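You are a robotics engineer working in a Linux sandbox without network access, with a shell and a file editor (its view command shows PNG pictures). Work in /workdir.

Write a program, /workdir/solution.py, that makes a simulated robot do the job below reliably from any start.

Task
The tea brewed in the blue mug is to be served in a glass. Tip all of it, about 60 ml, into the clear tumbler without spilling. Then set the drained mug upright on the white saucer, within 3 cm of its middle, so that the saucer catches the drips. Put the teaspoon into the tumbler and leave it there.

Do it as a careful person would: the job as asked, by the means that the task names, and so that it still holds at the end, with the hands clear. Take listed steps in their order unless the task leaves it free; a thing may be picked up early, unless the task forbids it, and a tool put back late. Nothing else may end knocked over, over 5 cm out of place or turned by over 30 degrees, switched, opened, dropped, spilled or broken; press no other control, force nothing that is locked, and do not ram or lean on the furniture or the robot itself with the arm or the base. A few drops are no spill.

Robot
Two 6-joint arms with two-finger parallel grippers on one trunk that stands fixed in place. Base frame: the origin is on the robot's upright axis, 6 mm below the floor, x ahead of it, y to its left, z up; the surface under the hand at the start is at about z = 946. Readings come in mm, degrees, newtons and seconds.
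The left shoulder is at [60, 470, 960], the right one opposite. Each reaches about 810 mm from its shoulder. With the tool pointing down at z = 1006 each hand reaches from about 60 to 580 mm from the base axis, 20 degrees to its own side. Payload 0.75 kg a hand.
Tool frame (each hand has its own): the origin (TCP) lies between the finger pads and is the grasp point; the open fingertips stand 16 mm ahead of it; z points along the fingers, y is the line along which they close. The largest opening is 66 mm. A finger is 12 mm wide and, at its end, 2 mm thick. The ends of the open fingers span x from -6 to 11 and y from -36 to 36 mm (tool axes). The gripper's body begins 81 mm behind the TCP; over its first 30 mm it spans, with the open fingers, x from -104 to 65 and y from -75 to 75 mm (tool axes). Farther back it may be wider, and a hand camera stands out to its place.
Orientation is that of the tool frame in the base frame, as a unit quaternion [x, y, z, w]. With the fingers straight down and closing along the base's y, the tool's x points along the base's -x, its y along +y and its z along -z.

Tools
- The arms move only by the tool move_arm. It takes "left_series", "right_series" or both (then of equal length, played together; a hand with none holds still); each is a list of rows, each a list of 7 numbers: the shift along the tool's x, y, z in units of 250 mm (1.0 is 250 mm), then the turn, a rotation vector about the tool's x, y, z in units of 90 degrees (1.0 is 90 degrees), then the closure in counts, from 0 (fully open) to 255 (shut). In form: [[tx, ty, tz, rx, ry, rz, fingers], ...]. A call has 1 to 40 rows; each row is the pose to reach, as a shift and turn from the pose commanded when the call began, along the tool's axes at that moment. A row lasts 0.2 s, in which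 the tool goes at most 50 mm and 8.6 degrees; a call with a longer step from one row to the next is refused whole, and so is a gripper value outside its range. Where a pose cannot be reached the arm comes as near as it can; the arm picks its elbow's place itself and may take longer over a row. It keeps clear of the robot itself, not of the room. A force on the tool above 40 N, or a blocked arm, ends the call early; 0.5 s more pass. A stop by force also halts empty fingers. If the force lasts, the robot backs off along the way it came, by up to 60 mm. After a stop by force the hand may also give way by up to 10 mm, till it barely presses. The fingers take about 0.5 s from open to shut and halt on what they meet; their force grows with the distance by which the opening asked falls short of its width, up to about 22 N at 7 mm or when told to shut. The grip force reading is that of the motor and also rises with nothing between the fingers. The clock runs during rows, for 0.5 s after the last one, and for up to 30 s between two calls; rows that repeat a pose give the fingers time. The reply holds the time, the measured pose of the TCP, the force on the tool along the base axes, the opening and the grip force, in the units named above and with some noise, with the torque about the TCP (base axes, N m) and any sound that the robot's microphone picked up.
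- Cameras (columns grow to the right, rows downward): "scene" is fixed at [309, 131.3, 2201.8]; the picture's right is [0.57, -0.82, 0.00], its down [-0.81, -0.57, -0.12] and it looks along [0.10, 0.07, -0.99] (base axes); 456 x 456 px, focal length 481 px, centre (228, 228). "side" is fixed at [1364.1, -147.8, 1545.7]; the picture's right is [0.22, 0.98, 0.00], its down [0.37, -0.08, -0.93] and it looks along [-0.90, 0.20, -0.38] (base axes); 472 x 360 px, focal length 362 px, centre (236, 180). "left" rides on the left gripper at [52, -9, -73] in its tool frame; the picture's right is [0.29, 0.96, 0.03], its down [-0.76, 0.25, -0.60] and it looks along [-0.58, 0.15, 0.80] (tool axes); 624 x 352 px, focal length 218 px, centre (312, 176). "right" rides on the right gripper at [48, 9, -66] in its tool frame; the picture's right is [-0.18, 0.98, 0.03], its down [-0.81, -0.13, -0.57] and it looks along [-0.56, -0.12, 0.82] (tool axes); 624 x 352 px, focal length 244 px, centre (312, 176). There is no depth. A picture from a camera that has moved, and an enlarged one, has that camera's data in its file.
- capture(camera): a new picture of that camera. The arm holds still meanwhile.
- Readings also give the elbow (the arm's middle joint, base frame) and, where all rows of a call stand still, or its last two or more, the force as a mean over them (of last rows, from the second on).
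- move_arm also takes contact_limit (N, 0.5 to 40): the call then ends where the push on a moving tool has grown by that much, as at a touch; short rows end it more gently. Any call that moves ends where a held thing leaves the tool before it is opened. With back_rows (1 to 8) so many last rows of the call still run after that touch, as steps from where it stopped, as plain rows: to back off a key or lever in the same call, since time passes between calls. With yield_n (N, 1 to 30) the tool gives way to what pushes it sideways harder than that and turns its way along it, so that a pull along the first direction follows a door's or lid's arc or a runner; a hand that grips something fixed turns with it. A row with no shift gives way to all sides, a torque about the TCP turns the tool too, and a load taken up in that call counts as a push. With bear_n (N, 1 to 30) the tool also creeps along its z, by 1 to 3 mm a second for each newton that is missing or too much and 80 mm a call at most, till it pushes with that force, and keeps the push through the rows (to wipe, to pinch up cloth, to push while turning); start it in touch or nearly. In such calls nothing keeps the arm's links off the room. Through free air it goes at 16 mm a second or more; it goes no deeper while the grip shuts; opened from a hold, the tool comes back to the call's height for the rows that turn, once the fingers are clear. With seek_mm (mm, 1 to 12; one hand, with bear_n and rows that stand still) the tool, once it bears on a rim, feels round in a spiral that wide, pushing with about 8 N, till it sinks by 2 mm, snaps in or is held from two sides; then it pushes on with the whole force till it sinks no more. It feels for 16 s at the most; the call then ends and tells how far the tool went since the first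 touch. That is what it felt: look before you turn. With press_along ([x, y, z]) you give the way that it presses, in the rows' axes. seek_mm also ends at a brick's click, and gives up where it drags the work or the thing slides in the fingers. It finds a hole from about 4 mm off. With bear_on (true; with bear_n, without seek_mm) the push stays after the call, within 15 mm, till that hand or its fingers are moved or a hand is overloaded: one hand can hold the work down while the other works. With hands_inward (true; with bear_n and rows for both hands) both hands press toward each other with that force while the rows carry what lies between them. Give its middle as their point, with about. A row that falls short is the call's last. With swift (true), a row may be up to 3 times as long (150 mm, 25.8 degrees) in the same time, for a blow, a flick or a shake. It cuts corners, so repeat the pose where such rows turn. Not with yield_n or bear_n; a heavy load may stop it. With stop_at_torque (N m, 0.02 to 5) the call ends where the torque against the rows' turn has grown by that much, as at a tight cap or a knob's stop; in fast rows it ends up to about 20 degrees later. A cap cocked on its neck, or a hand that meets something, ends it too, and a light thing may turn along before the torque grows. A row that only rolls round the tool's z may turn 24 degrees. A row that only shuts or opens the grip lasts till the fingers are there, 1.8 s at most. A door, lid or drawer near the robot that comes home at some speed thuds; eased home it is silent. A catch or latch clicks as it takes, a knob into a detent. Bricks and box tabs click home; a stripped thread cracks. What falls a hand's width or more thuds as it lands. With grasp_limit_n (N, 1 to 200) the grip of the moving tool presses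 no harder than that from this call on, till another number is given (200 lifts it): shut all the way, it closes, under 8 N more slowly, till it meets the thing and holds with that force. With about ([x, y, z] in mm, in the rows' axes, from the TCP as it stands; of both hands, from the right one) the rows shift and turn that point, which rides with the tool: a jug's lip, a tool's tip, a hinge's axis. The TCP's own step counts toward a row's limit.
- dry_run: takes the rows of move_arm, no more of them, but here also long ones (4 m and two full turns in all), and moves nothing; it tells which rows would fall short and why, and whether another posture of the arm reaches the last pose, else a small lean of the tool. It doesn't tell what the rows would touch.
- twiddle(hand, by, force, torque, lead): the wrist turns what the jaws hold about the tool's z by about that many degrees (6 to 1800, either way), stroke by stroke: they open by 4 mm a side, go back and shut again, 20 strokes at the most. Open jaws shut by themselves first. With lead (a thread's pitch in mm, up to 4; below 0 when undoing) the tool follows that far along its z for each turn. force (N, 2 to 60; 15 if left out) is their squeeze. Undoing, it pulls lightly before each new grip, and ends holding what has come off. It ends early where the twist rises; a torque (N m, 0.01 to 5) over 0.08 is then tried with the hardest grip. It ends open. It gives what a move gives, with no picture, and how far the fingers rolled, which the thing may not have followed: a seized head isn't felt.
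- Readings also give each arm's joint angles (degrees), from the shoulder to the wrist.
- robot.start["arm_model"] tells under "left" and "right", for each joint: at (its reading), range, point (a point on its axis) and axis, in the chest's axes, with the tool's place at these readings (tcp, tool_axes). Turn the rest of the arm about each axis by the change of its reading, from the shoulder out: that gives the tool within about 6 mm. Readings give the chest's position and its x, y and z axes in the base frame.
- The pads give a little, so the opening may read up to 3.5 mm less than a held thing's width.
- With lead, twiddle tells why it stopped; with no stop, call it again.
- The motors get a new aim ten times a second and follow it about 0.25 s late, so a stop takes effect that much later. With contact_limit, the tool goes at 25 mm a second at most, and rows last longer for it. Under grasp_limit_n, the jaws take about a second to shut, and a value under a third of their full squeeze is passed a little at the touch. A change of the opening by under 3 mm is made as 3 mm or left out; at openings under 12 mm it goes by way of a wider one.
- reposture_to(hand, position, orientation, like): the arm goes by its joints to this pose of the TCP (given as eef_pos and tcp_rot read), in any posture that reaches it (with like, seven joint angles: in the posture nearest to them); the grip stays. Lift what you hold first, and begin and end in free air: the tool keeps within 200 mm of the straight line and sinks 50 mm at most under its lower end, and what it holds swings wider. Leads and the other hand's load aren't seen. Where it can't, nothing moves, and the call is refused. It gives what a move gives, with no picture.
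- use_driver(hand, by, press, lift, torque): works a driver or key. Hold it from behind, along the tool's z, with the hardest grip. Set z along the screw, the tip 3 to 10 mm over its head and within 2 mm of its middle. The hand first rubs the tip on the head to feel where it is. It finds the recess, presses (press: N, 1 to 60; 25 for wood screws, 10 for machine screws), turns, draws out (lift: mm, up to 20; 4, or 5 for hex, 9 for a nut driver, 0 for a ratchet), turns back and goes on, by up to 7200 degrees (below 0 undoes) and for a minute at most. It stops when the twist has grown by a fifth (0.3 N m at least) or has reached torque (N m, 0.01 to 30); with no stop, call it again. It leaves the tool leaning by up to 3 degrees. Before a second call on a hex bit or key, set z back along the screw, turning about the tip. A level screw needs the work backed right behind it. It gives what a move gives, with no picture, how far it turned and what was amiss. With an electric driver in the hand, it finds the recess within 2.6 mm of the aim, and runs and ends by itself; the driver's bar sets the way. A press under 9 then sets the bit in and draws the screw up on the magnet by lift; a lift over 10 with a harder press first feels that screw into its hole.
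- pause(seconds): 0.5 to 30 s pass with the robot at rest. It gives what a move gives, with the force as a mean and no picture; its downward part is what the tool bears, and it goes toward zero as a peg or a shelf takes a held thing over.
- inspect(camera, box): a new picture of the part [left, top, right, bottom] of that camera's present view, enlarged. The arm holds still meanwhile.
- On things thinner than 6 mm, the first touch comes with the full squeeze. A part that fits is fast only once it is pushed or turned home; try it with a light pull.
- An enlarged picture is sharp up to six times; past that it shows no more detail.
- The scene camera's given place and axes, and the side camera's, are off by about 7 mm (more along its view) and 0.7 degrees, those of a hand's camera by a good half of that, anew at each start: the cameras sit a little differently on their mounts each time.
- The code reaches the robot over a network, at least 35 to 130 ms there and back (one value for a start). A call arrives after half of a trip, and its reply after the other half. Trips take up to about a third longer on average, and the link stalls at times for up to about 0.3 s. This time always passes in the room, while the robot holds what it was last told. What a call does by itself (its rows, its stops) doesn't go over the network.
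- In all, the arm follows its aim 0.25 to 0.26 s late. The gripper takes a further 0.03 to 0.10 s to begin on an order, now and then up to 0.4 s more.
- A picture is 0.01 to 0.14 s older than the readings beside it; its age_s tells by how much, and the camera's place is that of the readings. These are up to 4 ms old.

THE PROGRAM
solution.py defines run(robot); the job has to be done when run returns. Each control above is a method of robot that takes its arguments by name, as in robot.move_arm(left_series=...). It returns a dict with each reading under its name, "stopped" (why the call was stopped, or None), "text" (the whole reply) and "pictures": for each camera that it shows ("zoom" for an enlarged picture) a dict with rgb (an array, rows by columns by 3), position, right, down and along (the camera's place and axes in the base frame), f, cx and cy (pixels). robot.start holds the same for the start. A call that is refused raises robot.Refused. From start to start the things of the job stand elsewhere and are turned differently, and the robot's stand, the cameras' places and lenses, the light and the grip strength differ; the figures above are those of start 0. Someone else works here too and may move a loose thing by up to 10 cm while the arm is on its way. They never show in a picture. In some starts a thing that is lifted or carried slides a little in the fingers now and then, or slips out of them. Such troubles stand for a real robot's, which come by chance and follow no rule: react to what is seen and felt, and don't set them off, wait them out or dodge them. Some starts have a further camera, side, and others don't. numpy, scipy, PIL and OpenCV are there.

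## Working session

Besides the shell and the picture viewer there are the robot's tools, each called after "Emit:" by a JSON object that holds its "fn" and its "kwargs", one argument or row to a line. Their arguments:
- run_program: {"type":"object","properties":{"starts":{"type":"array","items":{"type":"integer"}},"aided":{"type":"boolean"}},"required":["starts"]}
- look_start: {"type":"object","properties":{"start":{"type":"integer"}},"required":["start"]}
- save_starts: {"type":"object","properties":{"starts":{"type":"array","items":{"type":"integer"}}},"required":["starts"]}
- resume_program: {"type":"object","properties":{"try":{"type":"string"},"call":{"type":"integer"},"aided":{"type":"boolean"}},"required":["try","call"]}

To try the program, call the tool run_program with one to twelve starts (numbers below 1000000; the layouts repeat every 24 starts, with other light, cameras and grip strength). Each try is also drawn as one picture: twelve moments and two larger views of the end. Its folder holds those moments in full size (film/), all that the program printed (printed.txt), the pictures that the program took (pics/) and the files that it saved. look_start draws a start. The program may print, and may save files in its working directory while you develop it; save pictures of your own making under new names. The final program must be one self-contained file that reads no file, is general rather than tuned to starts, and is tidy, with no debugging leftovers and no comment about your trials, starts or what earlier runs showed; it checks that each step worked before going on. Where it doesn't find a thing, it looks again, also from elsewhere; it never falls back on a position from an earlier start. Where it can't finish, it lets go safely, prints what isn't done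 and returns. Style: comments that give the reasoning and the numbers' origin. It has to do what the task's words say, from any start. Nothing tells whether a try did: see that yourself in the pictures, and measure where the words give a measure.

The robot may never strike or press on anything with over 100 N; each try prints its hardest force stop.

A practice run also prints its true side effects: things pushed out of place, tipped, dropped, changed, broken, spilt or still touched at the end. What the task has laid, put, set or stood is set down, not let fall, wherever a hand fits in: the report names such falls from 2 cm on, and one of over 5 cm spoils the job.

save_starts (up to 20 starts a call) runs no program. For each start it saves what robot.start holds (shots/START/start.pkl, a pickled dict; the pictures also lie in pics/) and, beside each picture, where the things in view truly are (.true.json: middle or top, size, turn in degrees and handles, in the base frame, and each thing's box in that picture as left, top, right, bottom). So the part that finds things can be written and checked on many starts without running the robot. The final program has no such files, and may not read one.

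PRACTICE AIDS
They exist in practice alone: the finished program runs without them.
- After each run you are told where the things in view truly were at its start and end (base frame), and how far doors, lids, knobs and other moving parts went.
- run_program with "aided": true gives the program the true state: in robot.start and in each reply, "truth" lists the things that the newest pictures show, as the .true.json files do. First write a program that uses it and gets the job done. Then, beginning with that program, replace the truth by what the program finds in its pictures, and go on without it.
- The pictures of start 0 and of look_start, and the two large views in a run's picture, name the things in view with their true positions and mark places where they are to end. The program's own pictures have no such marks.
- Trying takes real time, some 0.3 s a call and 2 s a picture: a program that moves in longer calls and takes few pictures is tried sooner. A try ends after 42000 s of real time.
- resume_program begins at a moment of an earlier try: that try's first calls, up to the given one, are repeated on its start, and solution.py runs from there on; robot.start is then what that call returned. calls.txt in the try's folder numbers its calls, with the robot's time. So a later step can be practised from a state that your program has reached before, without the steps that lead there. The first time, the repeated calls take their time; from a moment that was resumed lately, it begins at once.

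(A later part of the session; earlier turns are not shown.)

```bash
cd /workdir && cat build.sh && wc -l src/* && cat src/p1_base.py
```

```text
#!/bin/sh
cd /workdir; cat src/p[1-9]_*.py > solution.py
[ "$1" = dev ] && cat devhook.py >> solution.py
python3 -c "import ast;ast.parse(open('/workdir/solution.py').read())"; wc -l solution.py
  146 src/p1_base.py
  312 src/p2_vision.py
  279 src/p3_arm.py
  163 src/p4_table.py
  258 src/p5_plan.py
  218 src/p6_job.py
 1376 total
"""Serve the tea: tip the blue mug into the tumbler, stand it on the saucer, put the spoon in the glass.

The overhead camera defines the world: each thing is found there by fitting its outline.
The arms' readings are several degrees off, so each arm keeps an estimate of its own errors,
which every look at a known thing improves. The mug is wider than the jaws and is taken as a
person would take it, with one finger through the handle. Moves are planned on a model of the
arm; where no single grip does a step, the thing is first set down in a better place.

Lengths are in mm and angles in degrees. A pose is a 4 x 4 matrix in the base frame.
"""
import itertools
from collections import namedtuple
from operator import itemgetter

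import cv2
import numpy as np
from scipy.spatial.transform import Rotation

# ---------------------------------------------------------------- the things
# Measured on enlarged pictures. Each thing's frame has its origin on the table under its axis;
# x points to the mug's handle and to the spoon's bowl.
MUG_R, MUG_FOOT_R, MUG_H = 40.0, 37.6, 95.0
# Middle line of the handle as (distance from the axis, height), and its half thickness and width.
HANDLE = np.array([(41, 75), (46, 80), (54, 82), (63.3, 77), (70, 67.6), (72.5, 57.6), (70, 44.8),
                   (62.3, 32), (53.3, 22), (42.2, 16.3)], float)
HANDLE_HALF = (4.1, 6.9)
GLASS_R, GLASS_H, GLASS_FLOOR = 39.8, 92.0, 12.0
SAUCER_R, SAUCER_H, SAUCER_FLOOR = 74.9, 19.0, 6.0
# The spoon from the handle's end to the bowl's tip: (x, half width, height of its edge).
SPOON = np.array([(-70, 0.5, 3), (-69, 2.6, 3), (-66, 4.1, 3), (-55, 4.2, 2.5), (-40, 3.9, 4.5),
                  (-20, 3.1, 7), (0, 2.3, 10), (16, 2.1, 13), (23, 3, 13.5), (26, 7.3, 12.5),
                  (31, 11.3, 12), (38, 13.6, 11.5), (46, 14.3, 11), (54, 13, 10.5), (61, 10.3, 10),
                  (66.5, 6.6, 9.5), (69.2, 3, 9), (70, 0.5, 9)], float)
SPOON_HALF = 70.0

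# ---------------------------------------------------------------- the gripper
OPENING = 66.0                      # widest opening, from the robot's data
TIP = np.array([2.8, 0.0, 16.0])    # middle between the fingertips in the tool frame, likewise

# The world's heights are counted so that the table lies here, near its height in the base frame.
# How high the overhead camera and each arm really stand above it is measured in every run.
TABLE = 940.0

UP = np.array([0.0, 0.0, 1.0])


class Trouble(Exception):
    """A step did not work; the text says what was seen or felt."""


# ---------------------------------------------------------------- geometry
def unit(v):
    return v / np.maximum(np.linalg.norm(v, axis=-1, keepdims=True), 1e-9)


def wrap(angle):
    return (angle + 180.0) % 360.0 - 180.0


def heading(angle):
    """Level unit vector(s) at that angle from x."""
    a = np.radians(angle)
    return np.stack([np.cos(a), np.sin(a), np.zeros_like(a)], -1)


def bearing(v):
    return np.degrees(np.arctan2(v[..., 1], v[..., 0]))


def shift(x=0.0, y=0.0, z=0.0):
    pose = np.eye(4)
    pose[:3, 3] = x, y, z
    return pose


def turn(axis, angle):
    """Pose(s) turned about axis 'x', 'y' or 'z'."""
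    a = np.radians(angle)
    i, j = {'x': (1, 2), 'y': (2, 0), 'z': (0, 1)}[axis]
    pose = np.zeros(np.shape(a) + (4, 4)) + np.eye(4)
    pose[..., i, i] = pose[..., j, j] = np.cos(a)
    pose[..., j, i] = np.sin(a)
    pose[..., i, j] = -np.sin(a)
    return pose


def standing(place, yaw=0.0):
    return shift(*place) @ turn('z', yaw)


def placed(pose, at):
    """The pose, turned as it is, at the place of another."""
    return shift(*(at[:3, 3] - pose[:3, 3])) @ pose


def apply(pose, points):
    return points @ np.swapaxes(pose[..., :3, :3], -1, -2) + pose[..., None, :3, 3]


def nudged(pose, twist):
    """The pose shifted by twist[:3] and turned about its own origin by twist[3:] (base axes)."""
    out = pose.copy()
    out[:3, 3] += twist[:3]
    out[:3, :3] = Rotation.from_rotvec(twist[3:], degrees=True).as_matrix() @ pose[:3, :3]
    return out


def twist_between(a, b):
    """The twist for which nudged(a, twist) is b."""
    spin = Rotation.from_matrix(b[:3, :3] @ a[:3, :3].T).as_rotvec(degrees=True)
    return np.concatenate([b[:3, 3] - a[:3, 3], spin])


def tilt_of(pose):
    return np.degrees(np.arccos(np.clip(pose[..., 2, 2], -1, 1)))


def apart(a, b):
    """Level distance between two poses."""
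    return float(np.linalg.norm(a[:2, 3] - b[:2, 3]))


def sampled(poses, step, swing):
    """Straight moves through the poses, cut into steps of at most `step` mm and `swing` degrees."""
    out = [poses[0][None]]
    for a, b in zip(poses, poses[1:]):
        twist = twist_between(a, b)
        n = int(max(np.linalg.norm(twist[:3]) / step, np.linalg.norm(twist[3:]) / swing)) + 1
        parts = np.arange(1, n + 1)[:, None] / n * twist
        leg = np.tile(a, (n, 1, 1))
        leg[:, :3, 3] += parts[:, :3]
        leg[:, :3, :3] = Rotation.from_rotvec(parts[:, 3:], degrees=True).as_matrix() @ a[:3, :3]
        out.append(leg)
    return np.concatenate(out)


def resampled(line, n):
    """n points evenly spread along a polyline."""
    run = np.concatenate([[0], np.cumsum(np.linalg.norm(np.diff(line, axis=0), axis=1))])
    return np.stack([np.interp(np.linspace(0, run[-1], n), run, c) for c in line.T], 1)


inv = np.linalg.inv
first = itemgetter(0)
```

```bash
cd /workdir && cat src/p2_vision.py src/p3_arm.py
```

```text
# ---------------------------------------------------------------- outlines
# An outline function takes the camera's place in the thing's frame. It returns points on the
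# edges seen from there, and for each the direction across the edge (square to the line of
# sight) in which the thing's shade (see View.shade) falls.
def across(points, tangents, eye, outward):
    normals = unit(np.cross(tangents, points - eye))
    return normals * np.where(np.sum(normals * outward, 1) < 0, -1, 1)[:, None]


def ring(radius, height, eye, n=60):
    out = heading(np.arange(n) * 360.0 / n)
    points = radius * out + height * UP
    return points, across(points, np.cross(UP, out), eye, out)


def joined(parts):
    return tuple(np.concatenate(column) for column in zip(*parts))


def handle_line(n):
    return np.insert(resampled(HANDLE, n), 1, 0.0, axis=1)


def mug_outline(eye):
    parts = []
    # The rim is rounded by 2 mm and the foot by 3 mm; each bounds the mug on its own side only.
    for radius, height, fillet, side in ((MUG_R, MUG_H - 2, 2.0, 1), (MUG_FOOT_R, 3.0, 3.0, -1)):
        points, normals = ring(radius - fillet, height, eye)
        seen = side * normals[:, 2] > 0
        parts.append(((points + fillet * normals)[seen], normals[seen]))
    if unit(eye - MUG_H * UP)[2] > 0.3:
        # From above, the blue glaze ends against the white inside.
        points, normals = ring(MUG_R - 1.8, MUG_H, eye)
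        parts.append((points, -normals))
    away = np.hypot(eye[0], eye[1])
    flare = MUG_FOOT_R + (MUG_R - MUG_FOOT_R) * eye[2] / MUG_H     # the wall's cone at the eye's height
    if away > flare + 1:
        along = np.linspace(0.1, 0.95, int(3 + 22 * away / np.linalg.norm(eye - MUG_H / 2 * UP)))[:, None]
        for side in (-1, 1):
            out = heading(bearing(eye) + side * np.degrees(np.arccos(flare / away)))
            wall = (MUG_R - MUG_FOOT_R) * out + MUG_H * UP
            points = MUG_FOOT_R * out + along * wall
            parts.append((points, across(points, wall, eye, out)))
    points, normals = joined(parts)

    # Where handle and body overlap in the picture, blue meets blue and there is no edge.
    line = handle_line(30)
    gaps = np.linalg.norm(np.cross(unit(points - eye)[:, None], line - eye), axis=2)
    free = gaps.min(1) > HANDLE_HALF[1] + 2
    parts = [(points[free], normals[free])]
    tangents = unit(np.gradient(line, axis=0))
    wide = np.array([0.0, 1.0, 0.0])
    thick = np.cross(tangents, wide)
    for side in (-1, 1):
        normals = side * unit(np.cross(tangents, line - eye))
        a, b = HANDLE_HALF[0] * np.sum(normals * thick, 1), HANDLE_HALF[1] * normals[:, 1]
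        bulge = HANDLE_HALF[0] * a[:, None] * thick + HANDLE_HALF[1] * b[:, None] * wide
        points = line + bulge / np.hypot(a, b)[:, None]
        sight = unit(points - eye)
        probe = points[:, None] + np.arange(-120, 120, 4.0)[:, None] * sight[:, None]
        on_body = ((np.hypot(probe[..., 0], probe[..., 1]) < MUG_R + 2)
                   & (np.abs(probe[..., 2] - MUG_H / 2) < MUG_H / 2 + 2)).any(1)
        beside = unit(points + 2 * normals - eye)
        on_handle = np.linalg.norm(np.cross(beside[:, None], line - eye), axis=2).min(1) < 5.5
        parts.append((points[~on_body & ~on_handle], normals[~on_body & ~on_handle]))
    return joined(parts)


def glass_outline(eye):
    """Clear glass shows only its rim, as a dark ring 2.4 mm wide."""
    points, normals = ring(GLASS_R - 2.4, GLASS_H - 1, eye)
    return joined([ring(GLASS_R, GLASS_H - 1, eye), (points, -normals)])


def saucer_outline(eye):
    return ring(SAUCER_R, SAUCER_H, eye, 120)


def spoon_outline(eye):
    parts = []
    for side in (-1, 1):
        points = resampled(SPOON * (1, side, 1), 55)
        tangents = np.gradient(points, axis=0)
        parts.append((points, across(points, tangents, eye, side * np.cross(UP, tangents))))
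    return joined(parts)


def finger_corners(side, opening, length):
    """Corners of one finger's end and of its section `length` mm behind it, in the tool frame.

    A finger is a wedge, 9.7 x 1.3 mm at its end. Per mm from there it widens by 0.26 mm to each
    side, its back rises by 0.3 mm and its inner face recedes by 0.05 mm, as the hand cameras show.
    """
    corners = []
    for s in (0.0, length):
        half, inner, outer = 4.85 + 0.26 * s, opening / 2 + 0.05 * s, opening / 2 + 1.3 + 0.3 * s
        corners += [(TIP[0] + x, side * y, TIP[2] - s)
                    for x, y in ((half, inner), (half, outer), (-half, outer), (-half, inner))]
    return np.array(corners)


def fingers_outline(opening):
    """Outline function for the fingers' last 38 mm, where their edges are straight."""
    edges = [(i, i + 4, 20) for i in range(4)] + [(0, 3, 6), (1, 2, 6)]

    def outline(eye):
        parts = []
        for side in (-1, 1):
            corners = finger_corners(side, opening, 38.0)
            # Nearly shut, the two fingers show as one wedge.
            solid = corners if opening > 15 else np.concatenate([corners, corners * (1, -1, 1)])
            for i, j, n in edges:
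                normal = unit(np.cross(corners[j] - corners[i], corners[i] - eye))
                rest = (solid - corners[i]) @ normal
                if rest.max() < 0.05 or rest.min() > -0.05:
                    points = corners[i] + np.linspace(0.08, 0.92, n)[:, None] * (corners[j] - corners[i])
                    parts.append((points, np.tile(-np.sign(rest.sum()) * normal, (n, 1))))
        return joined(parts)
    return outline


# For each thing: its outline, the shade in which it stands out, and the least step of that
# shade that counts as an edge (white china on a pale table gives very little).
LOOKS = {'mug': (mug_outline, 'blue', 0.10), 'glass': (glass_outline, 'dark', 0.10),
         'saucer': (saucer_outline, 'pale', 0.025), 'spoon': (spoon_outline, 'detail', 0.2)}


def counted_from(frame, look):
    """The same look with another frame of the thing as its origin."""
    outline, kind, step = look
    back = inv(frame)

    def moved(eye):
        points, normals = outline(apply(frame, eye[None])[0])
        return apply(back, points), normals @ back[:3, :3].T
    return moved, kind, step


def disc(size):
    return cv2.getStructuringElement(cv2.MORPH_ELLIPSE, (size, size))


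def values_at(image, pixels):
    at = np.round(np.clip(pixels, 0, np.array(image.shape[1::-1]) - 1)).astype(int)
    return image[at[..., 1], at[..., 0]]


class Fit:
    """A fitted pose, its information matrix (for twists as in nudged), the share of the outline
    that lies in free view, and the share of that part on which an edge was found."""

    def __init__(self, pose, information, in_view, support):
        self.pose, self.information, self.in_view, self.support = pose, information, in_view, support


class View:
    """A picture with its camera; `hidden` marks the pixels that the robot itself covers."""

    def __init__(self, rgb, pose, f, centre):
        self.rgb, self.pose, self.f, self.centre = np.asarray(rgb), pose, f, np.asarray(centre, float)
        self.hidden = np.zeros(self.rgb.shape[:2], np.uint8)

    @classmethod
    def of(cls, picture):
        pose = shift(*picture['position'])
        axes = np.stack([picture[k] for k in ('right', 'down', 'along')], 1)
        pose[:3, :3] = Rotation.from_matrix(axes).as_matrix()
        # The given centre counts from the picture's corner, array indices from a pixel's middle.
        return cls(picture['rgb'], pose, picture['f'], (picture['cx'] - 0.5, picture['cy'] - 0.5))

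    def local(self, points):
        return (points - self.pose[:3, 3]) @ self.pose[:3, :3]

    def project(self, points):
        p = self.local(points)
        return self.centre + self.f * p[..., :2] / np.maximum(p[..., 2:], 1.0)

    def ray(self, pixel):
        return self.pose[:3, :3] @ np.append((pixel - self.centre) / self.f, 1.0)

    def at_height(self, pixel, z):
        ray = self.ray(pixel)
        return self.pose[:3, 3] + ray * (z - self.pose[2, 3]) / ray[2]

    def from_above(self, low, high, z, grain):
        """The same rays as a camera looking straight down would see them, `grain` mm a pixel at
        height z. In it a level shape looks the same wherever it lies."""
        eye = self.pose[:3, 3]
        x, y = np.meshgrid(np.arange(low[0], high[0], grain), np.arange(high[1], low[1], -grain))
        pixels = self.project(np.stack([x, y, np.full_like(x, z)], -1)).astype(np.float32)
        rgb = cv2.remap(self.rgb, pixels, None, cv2.INTER_LINEAR, borderMode=cv2.BORDER_REPLICATE)
        view = View(rgb, shift(*eye) @ turn('x', 180), (eye[2] - z) / grain,
                    ((eye[0] - low[0]) / grain, (high[1] - eye[1]) / grain))
        view.hidden = cv2.remap(self.hidden, pixels, None, cv2.INTER_NEAREST, borderValue=1)
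        return view

    def shade(self, kind):
        """Logarithms make steps independent of brightness and colour cast; 12 tames the grain."""
        logs = np.log(self.rgb.astype(np.float32) + 12)
        r, g, b = np.moveaxis(logs, 2, 0)
        if kind == 'detail':
            # Polished steel may be lighter or darker than the table, but it is full of sharp detail,
            # which table and shadows lack. Closing fills the smooth spots between.
            sharp = cv2.morphologyEx(cv2.GaussianBlur(logs, (0, 0), 0.7), cv2.MORPH_GRADIENT, disc(3)).mean(2)
            grain = np.median(sharp[self.hidden == 0]) if not self.hidden.all() else 0.0
            sharp = np.clip((sharp - grain) / (0.12 + 2 * grain), 0, 1) ** 1.5 * (self.hidden == 0)
            return cv2.erode(cv2.dilate(sharp, disc(17)), disc(19))
        if kind == 'blue':
            # Cut off at the table's level, so that the brown tea makes no edge of its own.
            return np.maximum(b - (r + g) / 2, -0.3)
        return {'dark': -(r + g) / 2, 'pale': b, 'brown': r - b}[kind]

    def shows(self, pixels, border=3):
        inside = (pixels >= border) & (pixels < np.array(self.hidden.shape[::-1]) - border)
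        return inside.all(-1) & (values_at(self.hidden, pixels) == 0)

    def trace(self, outline, pose):
        """The outline at that pose: points in space, their pixels, and normals in the picture."""
        points, normals = outline((inv(pose) @ self.pose)[:3, 3])
        points, normals = apply(pose, points), normals @ pose[:3, :3].T
        pixels = self.project(points)
        return points, pixels, unit(self.project(points + 0.1 * normals) - pixels)

    def slopes(self, kind, step, blur):
        """Direction in which the shade falls at each pixel: of length 1 at edges, near 0 elsewhere.
        Soft changes, such as a lamp's glare, are taken out first."""
        shade = self.shade(kind)
        shade = cv2.GaussianBlur(shade, (0, 0), blur) - cv2.GaussianBlur(shade, (0, 0), 4 * blur)
        dv, du = np.gradient(shade)
        weight = (self.hidden == 0) / np.sqrt(du ** 2 + dv ** 2 + (0.4 * step / blur) ** 2)
        return np.dstack([-du * weight, -dv * weight]).astype(np.float32)

    def search(self, look, poses, reach, blur, count=1):
        """Slide the outline at each pose over the picture, by up to `reach` pixels each way.
        Returns the best places as (agreement from -1 to 1, pose), best first."""
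        outline, kind, step = look
        stride = max(1, int(blur))
        reach = np.broadcast_to(np.asarray(reach, int) // stride * stride, 2)
        size = np.array(self.hidden.shape[::-1])
        field = np.pad(self.slopes(kind, step, blur), [(2 * reach[1],) * 2, (2 * reach[0],) * 2, (0, 0)])
        du, dv = np.ascontiguousarray(np.moveaxis(field, 2, 0))
        best = which = None
        for k, pose in enumerate(poses):
            _, pixels, normals = self.trace(outline, pose)
            score = np.zeros(2 * reach[::-1] // stride + 1, np.float32)
            for (u, v), (a, b) in zip(np.round(pixels).astype(int) + reach, normals.astype(np.float32)):
                if 0 <= u < size[0] + 2 * reach[0] and 0 <= v < size[1] + 2 * reach[1]:
                    window = np.s_[v:v + 2 * reach[1] + 1:stride, u:u + 2 * reach[0] + 1:stride]
                    score += a * du[window] + b * dv[window]
            score /= len(pixels)
            if best is None:
                best, which = score, np.zeros(score.shape, int)
            which[score > best] = k
            best = np.maximum(best, score)
        found = []
        for _ in range(count):
            v, u = np.unravel_index(np.argmax(best), best.shape)
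            pose = poses[which[v, u]]
            depth = self.local(self.trace(outline, pose)[0])[:, 2].mean()
            move = self.pose[:3, :2] @ (np.array([u, v]) * stride - reach) * depth / self.f
            found.append((float(best[v, u]), shift(*move) @ pose))
            cv2.circle(best, (int(u), int(v)), int(40 * self.f / depth / stride), -1.0, -1)
        return found

    def edges(self, shade, step, pixels, normals, reach):
        """Offset along each normal to the best edge within `reach` pixels, and whether there is one."""
        t = np.arange(-reach - 1.5, reach + 1.6, 0.5)
        at = (pixels[:, None] + t[:, None] * normals[:, None]).astype(np.float32)
        values = cv2.remap(shade, at, None, cv2.INTER_LINEAR, borderMode=cv2.BORDER_REPLICATE)
        fall, t = values[:, :-4] - values[:, 4:], t[2:-2]
        peak = (fall[:, 1:-1] >= fall[:, :-2]) & (fall[:, 1:-1] >= fall[:, 2:])
        # Of two like edges the nearer wins.
        k = 1 + np.argmax(peak * fall[:, 1:-1] * (1 - 0.5 * (t[1:-1] / reach) ** 2), 1)
        rows = np.arange(len(k))
        a, b, c = fall[rows, k - 1], fall[rows, k], fall[rows, k + 1]
        offset = t[k] + np.clip(0.25 * (c - a) / np.maximum(2 * b - a - c, 1e-6), -0.25, 0.25)
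        return offset, peak[rows, k - 1] & (b > 0.6 * step)

    def fit(self, look, guess, sigma, slack=4.0):
        """Draw the outline onto the picture's edges, from a guess within `slack` mm of them.
        sigma holds how far each part of the twist may plausibly be from the guess."""
        outline, kind, step = look
        shade = cv2.GaussianBlur(self.shade(kind), (0, 0), 0.9)
        prior = np.diag(np.asarray(sigma, float) ** -2)
        pose, information = guess, np.zeros((6, 6))
        for share in (1, 1, 0.8, 0.65, 0.5, 0.4, 0.3, 0.25, 0.2):
            points, pixels, normals = self.trace(outline, pose)
            free = self.shows(pixels)
            if free.sum() < 12:
                return Fit(guess, np.zeros((6, 6)), 0.0, 0.0)
            points, pixels, normals = points[free], pixels[free], normals[free]
            scale = self.f / self.local(points)[:, 2].mean()
            reach = max(2.5, share * slack * scale)
            offset, found = self.edges(shade, step, pixels, normals, reach)
            pull = np.stack([np.sum((self.project(points + 0.1 * e) - pixels) * normals, 1) / 0.1
                             for e in np.eye(3)], 1)
            jacobian = np.hstack([pull, np.radians(np.cross(points - pose[:3, 3], pull))])
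< truncated lines 298-314 >
...anked, from the robot's arm model.
UPPER_ARM, FOREARM, HAND, CRANK = 305.9, 300.0, 200.0, 11.23
FIRM = 200.0                    # as a limit of the squeeze, this lifts it
MOVING = [0, 1, 3, 4, 5, 6]     # the readings list seven joints, of which the third is fixed


def forward(q):
    """Poses of elbow, wrist and tool, counted from the shoulder."""
    elbow = turn('z', q[0]) @ turn('y', q[1] + CRANK) @ shift(z=UPPER_ARM)
    wrist = elbow @ turn('y', q[2] - CRANK) @ shift(z=FOREARM)
    return elbow, wrist, wrist @ turn('z', q[3]) @ turn('y', q[4]) @ turn('z', q[5]) @ shift(z=HAND)


def inverse(tool, branch):
    """Joint angles for tool pose(s) counted from the shoulder, with the elbow up and the wrist bent
    to the side that branch (1 or -1) names. Out of reach, the elbow comes out straight."""
    wrist = tool[..., :3, 3] - HAND * tool[..., :3, 2]
    cosine = (np.sum(wrist ** 2, -1) - UPPER_ARM ** 2 - FOREARM ** 2) / (2 * UPPER_ARM * FOREARM)
    bend = np.arccos(np.clip(cosine, -1, 1))
    lean = (np.arctan2(np.hypot(wrist[..., 0], wrist[..., 1]), wrist[..., 2])
            - np.arctan2(FOREARM * np.sin(bend), UPPER_ARM + FOREARM * np.cos(bend)))
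    m = turn('y', -np.degrees(lean + bend)) @ turn('z', -bearing(wrist)) @ tool
    q = np.stack([np.radians(bearing(wrist)), lean, bend,
                  np.arctan2(branch * m[..., 1, 2], branch * m[..., 0, 2]),
                  branch * np.arccos(np.clip(m[..., 2, 2], -1, 1)),
                  np.arctan2(branch * m[..., 2, 1], -branch * m[..., 2, 0])], -1)
    return np.degrees(q) + (0, -CRANK, CRANK, 0, 0, 0)


def hand_balls(opening):
    """Balls (x, y, z, radius) in the tool frame that cover fingers, rails, camera, motor and bracket."""
    balls = [(TIP[0] + a * x, side * (opening / 2 + y), TIP[2] - s, r) for a in (-1, 1) for side in (-1, 1)
             for s, x, y, r in ((6, 3, 1, 3), (17, 5, 4, 5), (30, 7, 7, 7), (45, 10, 12, 9), (64, 15, 15, 12))]
    balls += [(x, y, -90, 17) for x in (-8, 8) for y in (-62, -40, -15, 15, 40, 62)]
    balls += [(55, y, -81, 16) for y in (-14, 0, 14)]
    balls += [(0, 0, z, 36) for z in (-125, -160, -200)]
    return np.array(balls + [(-45, 0, -125, 24), (-78, 0, -115, 32), (-78, 0, -140, 32)], float)


class Arm:
    """One arm, moved in world poses.

    Two errors stand between a command and the tool. The soft joints stop short of their aim; that
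    shows in the readings and is made up for in `follow`. And the tool is not where the readings
    put it; that is estimated from pictures (`learn`). The estimate, `error`, holds an offset on each
    joint, a shift of the whole arm against the overhead camera's world, and the twist by which a
    held thing has slid in the fingers.
    """

    # Waist, shoulder and elbow stay this many degrees behind their aim, whichever way they move.
    FRICTION = np.array([0.15, 1.15, 0.55])

    def __init__(self, robot, side):
        self.robot, self.side = robot, side
        model = robot.start['arm_model'][side]
        self.shoulder = np.add(robot.start['chest position'], model['point'][1])
        # The left arm counts its three rolling joints the other way round.
        self.signs = np.where([1, 0, 0, 1, 0, 1], np.sign(model['axis'][0][2]), 1)
        self.error = np.zeros(15)
        # The robot's data give 2 to 6 degrees at the hand, and some 15 mm for the overhead camera.
        self.doubt = np.diag(np.array([0.8, 0.8, 0.8, 2.5, 2.5, 2.5, 12, 12, 8] + [1] * 6) ** 2)
        self.opening, self.squeeze = OPENING, FIRM
        self.loaded = 0.0               # share of the mug's weight that hangs on the hand
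        self.sense = np.zeros(3)        # the way in which each big joint moved last
        self.droop = np.zeros(3)        # what the sag formula misses in each big joint
        self.trim = np.zeros(3)         # where the wrist's play puts the TCP
        self.q = np.array(model['at'])[MOVING] * self.signs
        self.read(robot.start)
        self.command = self.reading
        self.goal = self.rest = self.pose
        self.resting = True
        self.mount = self.find_mount(robot.start['pictures'][side])

    def read(self, reply):
        self.reading = shift(*reply[self.side + '_eef_pos'])
        self.reading[:3, :3] = Rotation.from_quat(reply[self.side + '_tcp_rot']).as_matrix()
        self.branch = 1 if reply[self.side + '_joint angles'][5] >= 0 else -1
        q = inverse(shift(*-self.shoulder) @ self.reading, self.branch)
        # The errors change with the posture, so the doubt grows with each joint's travel.
        travel = np.abs(wrap(q - self.q))
        self.doubt[:6, :6] += np.diag(travel * np.repeat([0.004, 0.012], 3))
        self.doubt[6:9, 6:9] += np.eye(3) * min(travel.sum() / 10, 1)
        self.q = q
        self.width = reply[self.side + '_grip_width']

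    def links(self, error):
        return shift(*(self.shoulder + error[6:9])) @ np.array(forward(self.q + error[:6]))

    @property
    def pose(self):
        """Where the tool is believed to be."""
        return self.links(self.error)[2]

    def bear(self, load):
        """Under the mug's weight the wrist gives by some degrees more than its readings show."""
        self.doubt[:6, :6] += abs(load - self.loaded) * np.diag([0, 0.3, 0.3, 2, 1.5, 4]) ** 2
        self.loaded = load

    def slip(self, error):
        return nudged(np.eye(4), error[9:])

    def allow_slip(self, sigma, slip=None):
        """Widen the doubt in how the held thing sits or, given a slip, begin anew from that."""
        if slip is not None:
            self.error[9:] = twist_between(np.eye(4), slip)
            self.doubt[9:], self.doubt[:, 9:] = 0.0, 0.0
        self.doubt[9:, 9:] += np.diag(np.square(sigma))

    def joints(self, poses, branch):
        """The joint readings that put the tool at these world poses."""
        return inverse(shift(*-(self.shoulder + self.error[6:9])) @ poses, branch) - self.error[:6]

    def balls(self):
        """Balls that cover the whole arm as it stands."""
        elbow, wrist, tool = self.links(self.error)
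        hand = hand_balls(self.width)
        limbs = resampled(np.array([self.shoulder, elbow[:3, 3], wrist[:3, 3]]), 24)
        return np.vstack([np.c_[apply(tool, hand[:, :3]), hand[:, 3]], np.c_[limbs, np.full(24, 38.0)]])

    # ------------------------------------------------------------ seeing
    def find_mount(self, picture):
        """The camera sits some 4 mm off its stated place; the open fingers in its picture tell where."""
        view = View.of(picture)
        view.pose = inv(self.reading) @ view.pose
        look = (fingers_outline(self.width), 'dark', 0.15)
        guess = view.search(look, [shift(*(d * view.pose[:3, 2])) for d in range(-15, 16, 3)], 40, 2)[0][1]
        fit = view.fit(look, guess, [5, 5, 5, 0.01, 0.01, 0.01], 3)
        return inv(fit.pose) @ view.pose if fit.support > 0.5 else view.pose

    def view(self):
        view = View.of(self.robot.capture(camera=self.side)['pictures'][self.side])
        view.pose = self.mount
        for side in (-1, 1):
            # Behind the wedge a finger bulges, most of all toward the camera.
            wedge = finger_corners(side, self.width, 46)
            root = [(x, side * (self.width / 2 + y), z) for x, z in ((29, -48), (29, -60), (-22, -60))
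                    for y in (4, 25)]
            for part in (wedge, np.vstack([wedge[4:], root])):
                cv2.fillConvexPoly(view.hidden, cv2.convexHull(view.project(part).astype(np.int32)), 1)
        view.hidden = cv2.dilate(view.hidden, np.ones((9, 9), np.uint8))
        view.pose = self.pose @ self.mount
        return view

    def scatter(self):
        """How far the TCP may be from where it is believed to be (one sigma, the worst way)."""
        slope = np.stack([self.links(self.error + e)[2, :3, 3] - self.pose[:3, 3] for e in np.eye(15)], 1)
        return float(np.sqrt(np.linalg.eigvalsh(slope @ self.doubt @ slope.T)[-1]))

    def learn(self, expect, fit, sigma):
        """Kalman update of the arm's errors. expect(error) is the pose that the fit should have
        given, and sigma is the doubt in it that has nothing to do with the arm."""
        now = expect(self.error)
        slope = np.stack([twist_between(now, expect(self.error + 0.01 * e)) / 0.01 for e in np.eye(15)], 1)
        weight = fit.information @ inv(np.eye(6) + np.diag(np.square(sigma)) @ fit.information)
        self.doubt = inv(inv(self.doubt) + slope.T @ weight @ slope)
        self.error = self.error + self.doubt @ slope.T @ weight @ twist_between(now, fit.pose)

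    # ------------------------------------------------------------ moving
    def aim(self, q):
        """The command that brings the readings to q. Shoulder and elbow sag in proportion to how far
        the hand is out from them, half as much again with the mug; the wrist sags by under a degree."""
        elbow, wrist, tool = forward(q)
        out, elbow_out = np.hypot(*tool[:2, 3]), UPPER_ARM * np.sin(np.radians(q[1] + CRANK))
        sag = np.array([0, out * (2.1 + 1.05 * self.loaded), (out - elbow_out) * (0.9 + 1.1 * self.loaded)]) / 1000
        aimed = forward(q + np.append(self.sense * self.FRICTION - sag - self.droop, np.zeros(3)))[2]
        lift = (0.65 + 0.3 * self.loaded) * np.cross(tool[:3, 2], UP)
        aimed = nudged(aimed @ shift(z=-HAND), np.append(self.shoulder, lift))
        return aimed @ shift(z=HAND)

    def send(self, commands):
        closure = int(round(255 * (1 - self.opening / OPENING)))
        rows = [(twist_between(np.eye(4), inv(self.command) @ c) / np.repeat([250, 90], 3)).tolist() + [closure]
                for c in commands]
        reply = self.robot.move_arm(grasp_limit_n=self.squeeze, **{self.side + '_series': rows})
        return self.moved(reply, commands[-1])

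    def moved(self, reply, command):
        self.read(reply)
        self.command, self.resting = command, False
        if reply['stopped']:
            # The robot now counts from where it stopped, and the arm has since sagged from there.
            self.sense = np.array([0.0, 1.0, 1.0])
            self.command = self.aim(self.q)
        return reply['stopped']

    def follow(self, path, touching=False):
        """Play tool poses, one a row. Returns why the robot stopped, or None."""
        targets = self.joints(shift(*-self.trim) @ np.asarray(path), self.branch)
        commands, last = [self.command], self.q
        for q in targets:
            # A joint counts as moving the other way once it has gone 0.25 degrees back.
            self.sense = np.clip(self.sense + (q - last)[:3] / 0.125, -1, 1)
            commands += list(sampled([commands[-1], self.aim(q)], 45, 8)[1:])
            last = q
        self.goal = path[-1]
        # A call takes 40 rows, and its turn has to stay short of half a revolution.
        commands = commands[1:]
        while commands:
            swings = [np.linalg.norm(twist_between(self.command, c)[3:]) for c in commands[:40]]
            n = next((k for k, swing in enumerate(swings) if swing > 160), len(swings))
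            stopped = self.send(commands[:n])
            if stopped:
                self.goal = self.pose
                return stopped
            commands = commands[n:]
        if not touching:
            self.droop += 0.5 * np.clip((self.q - last)[:3], -0.8, 0.8) * (np.abs(self.sense) == 1)
            play = HAND * (self.reading[:3, 2] - forward(np.append(self.q[:3], last[3:]))[2][:3, 2])
            self.trim += 0.7 * (np.clip(play, -5, 5) - self.trim)
        return None

    def go(self, poses, speed=100.0, spin=25.0, touching=False):
        """Move straight through the poses at that many mm and degrees a second."""
        ahead = list(poses)
        # Friction alone can read as 40 N when the arm is stretched, so a first stop is followed by
        # a slower try. A real obstacle stops that one too.
        for pace in (1.0, 0.5, 0.3):
            path = sampled([self.pose] + ahead, 0.2 * speed * pace, 0.2 * spin * pace)[1:]
            stopped = self.follow(path, touching)
            if not stopped:
                return
            if 'force' not in stopped:
                break
            here = self.pose
            ahead = list(path[np.argmin([np.linalg.norm(twist_between(here, p) * np.repeat([1, 3], 3))
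                                         for p in path]):])
        raise Trouble(f'the {self.side} arm was stopped: {stopped}')

    def settle(self, pose, within, speed=50.0):
        """Go to a pose in free air, and again while the readings are more than `within` mm off."""
        for _ in range(3):
            self.go([pose], speed)
            if np.linalg.norm(twist_between(self.pose, pose)[:3]) < within:
                return

    def touch_down(self, pose):
        """Lower the tool through a pose till it, or what it holds, rests on something. The force
        reading drowns in friction, but the soft joints then stay behind, at about 0.5 N a mm."""
        self.settle(shift(z=12) @ pose, 2.5)
        for height in range(8, -33, -4):
            self.go([shift(z=height) @ pose], 12.0, touching=True)
            if self.pose[2, 3] - self.goal[2, 3] > 5.0:
                return
        raise Trouble(f'the {self.side} hand met nothing on its way down')

    def wait(self, seconds):
        self.read(self.robot.pause(seconds=seconds))

    def set_opening(self, opening):
        self.opening = opening
        self.send([self.command] * 3)

    def swing_to(self, pose, branch):
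        """Go by the joints, high above the table: only so can the wrist change to its other side."""
        q = self.joints(pose, branch)
        for share in (0.3, 0.5, 0.7, 1.0):
            self.sense = np.sign(q - self.q)[:3]
            self.droop, self.trim = np.zeros(3), np.zeros(3)
            target = self.aim(q)
            try:
                reply = self.robot.reposture_to(
                    hand=self.side, position=target[:3, 3].tolist(), like=np.insert(q * self.signs, 2, 0.0).tolist(),
                    orientation=Rotation.from_matrix(target[:3, :3]).as_quat().tolist())
            except self.robot.Refused:
                # It may find a way from nearer by, so go part of it with the wrist on its present side.
                nearer = self.q + share * (q - self.q)
                nearer[4] = self.branch * max(self.branch * nearer[4], 11)
                steps = np.linspace(self.q, nearer, int(np.abs(nearer - self.q).max() / 4) + 2)[1:]
                self.go([shift(*(self.shoulder + self.error[6:9])) @ forward(step + self.error[:6])[2]
                         for step in steps], 200.0, 35.0)
                continue
            if self.moved(reply, target):
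                raise Trouble(f'the {self.side} arm was stopped: {reply["stopped"]}')
            break
        if self.branch != branch:
            raise Trouble(f'the {self.side} wrist did not turn over')
```

```bash
cd /workdir && tail -20 src/p2_vision.py; head -5 src/p3_arm.py; cat src/p4_table.py
```

```text
            reach = max(2.5, share * slack * scale)
            offset, found = self.edges(shade, step, pixels, normals, reach)
            pull = np.stack([np.sum((self.project(points + 0.1 * e) - pixels) * normals, 1) / 0.1
                             for e in np.eye(3)], 1)
            jacobian = np.hstack([pull, np.radians(np.cross(points - pose[:3, 3], pull))])
            # Neighbouring points err together, so a whole outline counts as about 20 measurements,
            # each as good as the model (0.3 mm) and the pixel grid allow.
            noise = np.hypot(0.3 * scale, 0.3)
            move = np.zeros(6)
            for _ in range(3):
                miss = (offset - jacobian @ move) / max(1.5 * noise, 0.3 * reach)
                weight = found / (1 + miss ** 2) ** 2 * 20 / len(free) / noise ** 2
                information = jacobian.T @ (weight[:, None] * jacobian)
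                move = np.linalg.solve(information + prior,
                                       jacobian.T @ (weight * offset) - prior @ twist_between(guess, pose))
            pose = nudged(pose, move)
        close = found & (np.abs(offset - jacobian @ move) < 3 * noise)
        return Fit(pose, information, free.mean(), close.mean())


# ---------------------------------------------------------------- the arms
# Link lengths, and the angle by which the upper arm is cranked, from the robot's arm model.
UPPER_ARM, FOREARM, HAND, CRANK = 305.9, 300.0, 200.0, 11.23
FIRM = 200.0                    # as a limit of the squeeze, this lifts it
MOVING = [0, 1, 3, 4, 5, 6]     # the readings list seven joints, of which the third is fixed
# ---------------------------------------------------------------- the table, seen from above
class Table:
    """Where the things stand, as the overhead camera shows them."""

    # The part of the table that is searched: a little more than both arms reach.
    LOW, HIGH, GRAIN = (150.0, -1100.0), (950.0, 1100.0), 2.5

    def __init__(self, robot, arms):
        self.robot, self.arms = robot, arms
        self.rise = 0.0         # correction of the camera's height
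        self.places = {}
        self.bare, self.others = None, []
        self.whole = self.prepared(robot.start['pictures']['scene'])

    def prepared(self, picture, fingers_of=None):
        """The picture with the arms marked as hidden, but for the fingers of one of them."""
        view = View.of(picture)
        view.pose[2, 3] += self.rise
        for arm in self.arms:
            balls = arm.balls()
            balls = balls[balls[:, 3] > 12] if arm is fingers_of else balls
            radii = (balls[:, 3] + 3) * view.f / view.local(balls[:, :3])[:, 2]
            for (u, v), radius in zip(view.project(balls[:, :3]), radii):
                cv2.circle(view.hidden, (int(u), int(v)), int(radius), 1, -1)
        return view

    def refresh(self):
        self.whole = self.prepared(self.robot.capture(camera='scene')['pictures']['scene'])

    def zoom(self, point, half, fingers_of=None):
        """A new, enlarged picture of `half` mm around a point."""
        size = np.array(self.whole.hidden.shape[::-1])
        side = int(min(2 * half * self.whole.f / self.whole.local(point)[2], size.min()))
        left, top = np.clip(self.whole.project(point) - side / 2, 0, size - side).astype(int).tolist()
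        reply = self.robot.inspect(camera='scene', box=[left, top, left + side, top + side])
        return self.prepared(reply['pictures']['zoom'], fingers_of)

    def candidates(self, name, count=3):
        """The likeliest places of a thing in the whole picture, best first."""
        height = {'mug': 60.0, 'glass': GLASS_H, 'saucer': SAUCER_H, 'spoon': 8.0}[name]
        view = self.whole.from_above(self.LOW, self.HIGH, TABLE + height, self.GRAIN)
        if name in ('glass', 'saucer'):
            outline, kind, step = LOOKS[name]

            def bold(eye):
                # The glass's rim is about a pixel wide here, and blur spreads its edges.
                points, normals = outline(eye)
                return points + (0.7 * self.GRAIN if name == 'glass' else 0.0) * normals, normals

            middle = standing(np.append(np.add(self.LOW, self.HIGH) / 2, TABLE))
            reach = np.array(view.hidden.shape[::-1]) // 2
            return [pose for _, pose in view.search((bold, kind, step / 2), [middle], reach, 1.0, count)]
        score, yaws = self.blue_patches(view) if name == 'mug' else self.spoon_shapes(view)
        found = []
        for _ in range(count):
            u, v = cv2.minMaxLoc(score)[3]
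            found.append(standing(view.at_height(np.array([u, v]), TABLE + height) - height * UP, yaws[v, u]))
            cv2.circle(score, (u, v), int(90 / self.GRAIN), -9.0, -1)
        return found

    def blue_patches(self, view):
        """Nothing else on the table is as blue as the mug: 0.3 above the table in the blue shade."""
        shade, light, free = view.shade('blue'), -view.shade('dark'), view.hidden == 0
        table = np.median(shade[free & (light > np.median(light[free]))])
        blue = np.clip(shade - table - 0.3, 0, 0.5) ** 2 * free
        return cv2.GaussianBlur(blue, (0, 0), 35 / self.GRAIN), np.zeros(shade.shape)

    def spoon_shapes(self, view):
        """A spoon differs from the table along its handle and in its bowl, and has bare table all
        round it, which a seam or an edge has not. Returns the best agreement and its yaw, per pixel."""
        behind = np.log(cv2.medianBlur(view.rgb, 31)[..., 1].astype(np.float32) + 12)
        differs = np.abs(np.log(view.rgb[..., 1].astype(np.float32) + 12) - behind)
        differs = np.clip(differs / 0.15 - 0.3, 0, 1) * (view.hidden == 0)
        u, v = np.meshgrid(*[np.arange(-38, 39) * self.GRAIN] * 2)
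        scores = []
        for c, s, _ in heading(np.arange(0, 360, 4.0)):
            x, y = c * u - s * v, np.abs(s * u + c * v)
            gap = np.hypot(np.maximum(np.abs(x) - SPOON_HALF, 0), np.maximum(y - np.interp(x, *SPOON.T[:2]), 0))
            band = (gap > 6) & (gap < 20)
            parts = (((gap == 0) & (x < 23), 1), ((gap == 0) & (x >= 23), 1),
                     (band, -2), (band & (y < 6), -1))
            kernel = sum(weight * part / part.sum() for part, weight in parts)
            scores.append(cv2.filter2D(differs, -1, kernel.astype(np.float32)))
        return np.max(scores, 0), 4.0 * np.argmax(scores, 0)

    def examine(self, name, guess, reach, yaws=(0,), lift=0.0):
        """Look closely for a thing that stands `lift` mm above the table, within `reach` mm of a guess."""
        look = LOOKS[name]
        middle = self.whole.trace(look[0], guess)[0].mean(0)
        view = self.zoom(middle, 85 + reach)
        scale = view.f / view.local(middle)[2]
        start = view.search(look, [guess @ turn('z', yaw) for yaw in yaws], reach * scale, 2.0)[0][1]
        start[:3, 3] = view.at_height(view.project(start[:3, 3]), TABLE + lift)
        # A free height takes up a size that is a few percent off, and tells the camera's own height.
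        fit = view.fit(look, start, [10, 10, 25, 0.01, 0.01, 10 if name in ('mug', 'spoon') else 0.01])
        seen = view.trace(look[0], fit.pose)[0].mean(0)
        fit.above = fit.pose[2, 3] - TABLE - lift
        fit.pose[:3, 3] += view.at_height(view.project(seen), seen[2] - fit.above) - seen
        fit.view = view
        return fit

    @staticmethod
    def convincing(name, fit, in_view):
        # The polished spoon mirrors the table along part of its edge.
        return fit.in_view >= in_view and fit.support >= (0.5 if name == 'spoon' else 0.6) and abs(fit.above) < 70

    def find(self, name):
        """Search the last whole picture for a thing and note its place. Returns the fit, or None."""
        yaws = {'mug': range(0, 360, 30), 'spoon': (-4, -2, 0, 2, 4, 176, 178, 180, 182, 184)}.get(name, (0,))
        for guess in self.candidates(name):
            fit = self.examine(name, guess, 80 if name == 'mug' else 30, yaws)
            if name == 'mug':
                fit = self.examine(name, fit.pose, 8, range(0, 360, 3))
            if self.convincing(name, fit, 0.6):
                self.places[name] = fit.pose
                return fit
        return None

    def confirm(self, name):
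        """Make sure that nobody has moved a thing, as far as the arms leave it in view."""
        place = self.places[name]
        fit = self.examine(name, place, 4)
        if fit.in_view > 0.4 and (fit.support < 0.35 or apart(fit.pose, place) > 7):
            raise Trouble(f'the {name} is no longer where it was')

    def level(self, fits):
        """The rims' sizes in the picture tell how high the camera is above the table."""
        rise = -np.median([fit.above for name, fit in fits.items() if name != 'spoon'])
        for name, fit in fits.items():
            seen = fit.view.trace(LOOKS[name][0], fit.pose)[0].mean(0)
            sight = seen - self.whole.pose[:3, 3]
            self.places[name] = shift(*(-rise * sight[:2] / sight[2])) @ fit.pose
        self.rise += rise
        self.whole.pose[2, 3] += rise

    def chart(self):
        """Note where the table is bare, and what else stands on it. Bare table has no edges and is
        about as bright as beside the glass, which floor and robot are not."""
        view = self.whole.from_above(self.LOW, self.HIGH, TABLE, self.GRAIN)
        shade = cv2.GaussianBlur(np.log(view.rgb.astype(np.float32) + 12), (0, 0), 1.0)
        edges = np.abs(shade - cv2.GaussianBlur(shade, (0, 0), 2.5)).max(2) > 0.06
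        around = view.project(self.places['glass'][:3, 3] + 90 * heading(np.arange(0, 360, 10.0)))
        dim = shade[..., 1] < np.median(values_at(shade[..., 1], around)) - 0.4
        taken = (edges | dim | (view.hidden > 0)).astype(np.uint8)
        taken[[0, -1]] = taken[:, [0, -1]] = 1
        self.bare = view, cv2.distanceTransform(1 - taken, cv2.DIST_L2, 3) * self.GRAIN
        # Heights don't show from above. Roundish things of a cup's size are taken to be tall.
        self.others = []
        count, labels = cv2.connectedComponents(cv2.morphologyEx(taken, cv2.MORPH_CLOSE, np.ones((7, 7))))
        for label in range(1, count):
            hull = cv2.convexHull(np.argwhere(labels.T == label))
            centre, radius = cv2.minEnclosingCircle(hull)
            place = standing(view.at_height(np.array(centre), TABLE + 50))
            if (25 < radius * self.GRAIN < 85 and cv2.contourArea(hull) > 1.3 * radius ** 2
                    and all(apart(place, known) > 80 for known in self.places.values())):
                self.others.append((*place[:2, 3], radius * self.GRAIN, 110.0))

    def room(self, points):
        """How far bare table reaches around each point."""
        view, distance = self.bare
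        return values_at(distance, view.project(points))
```

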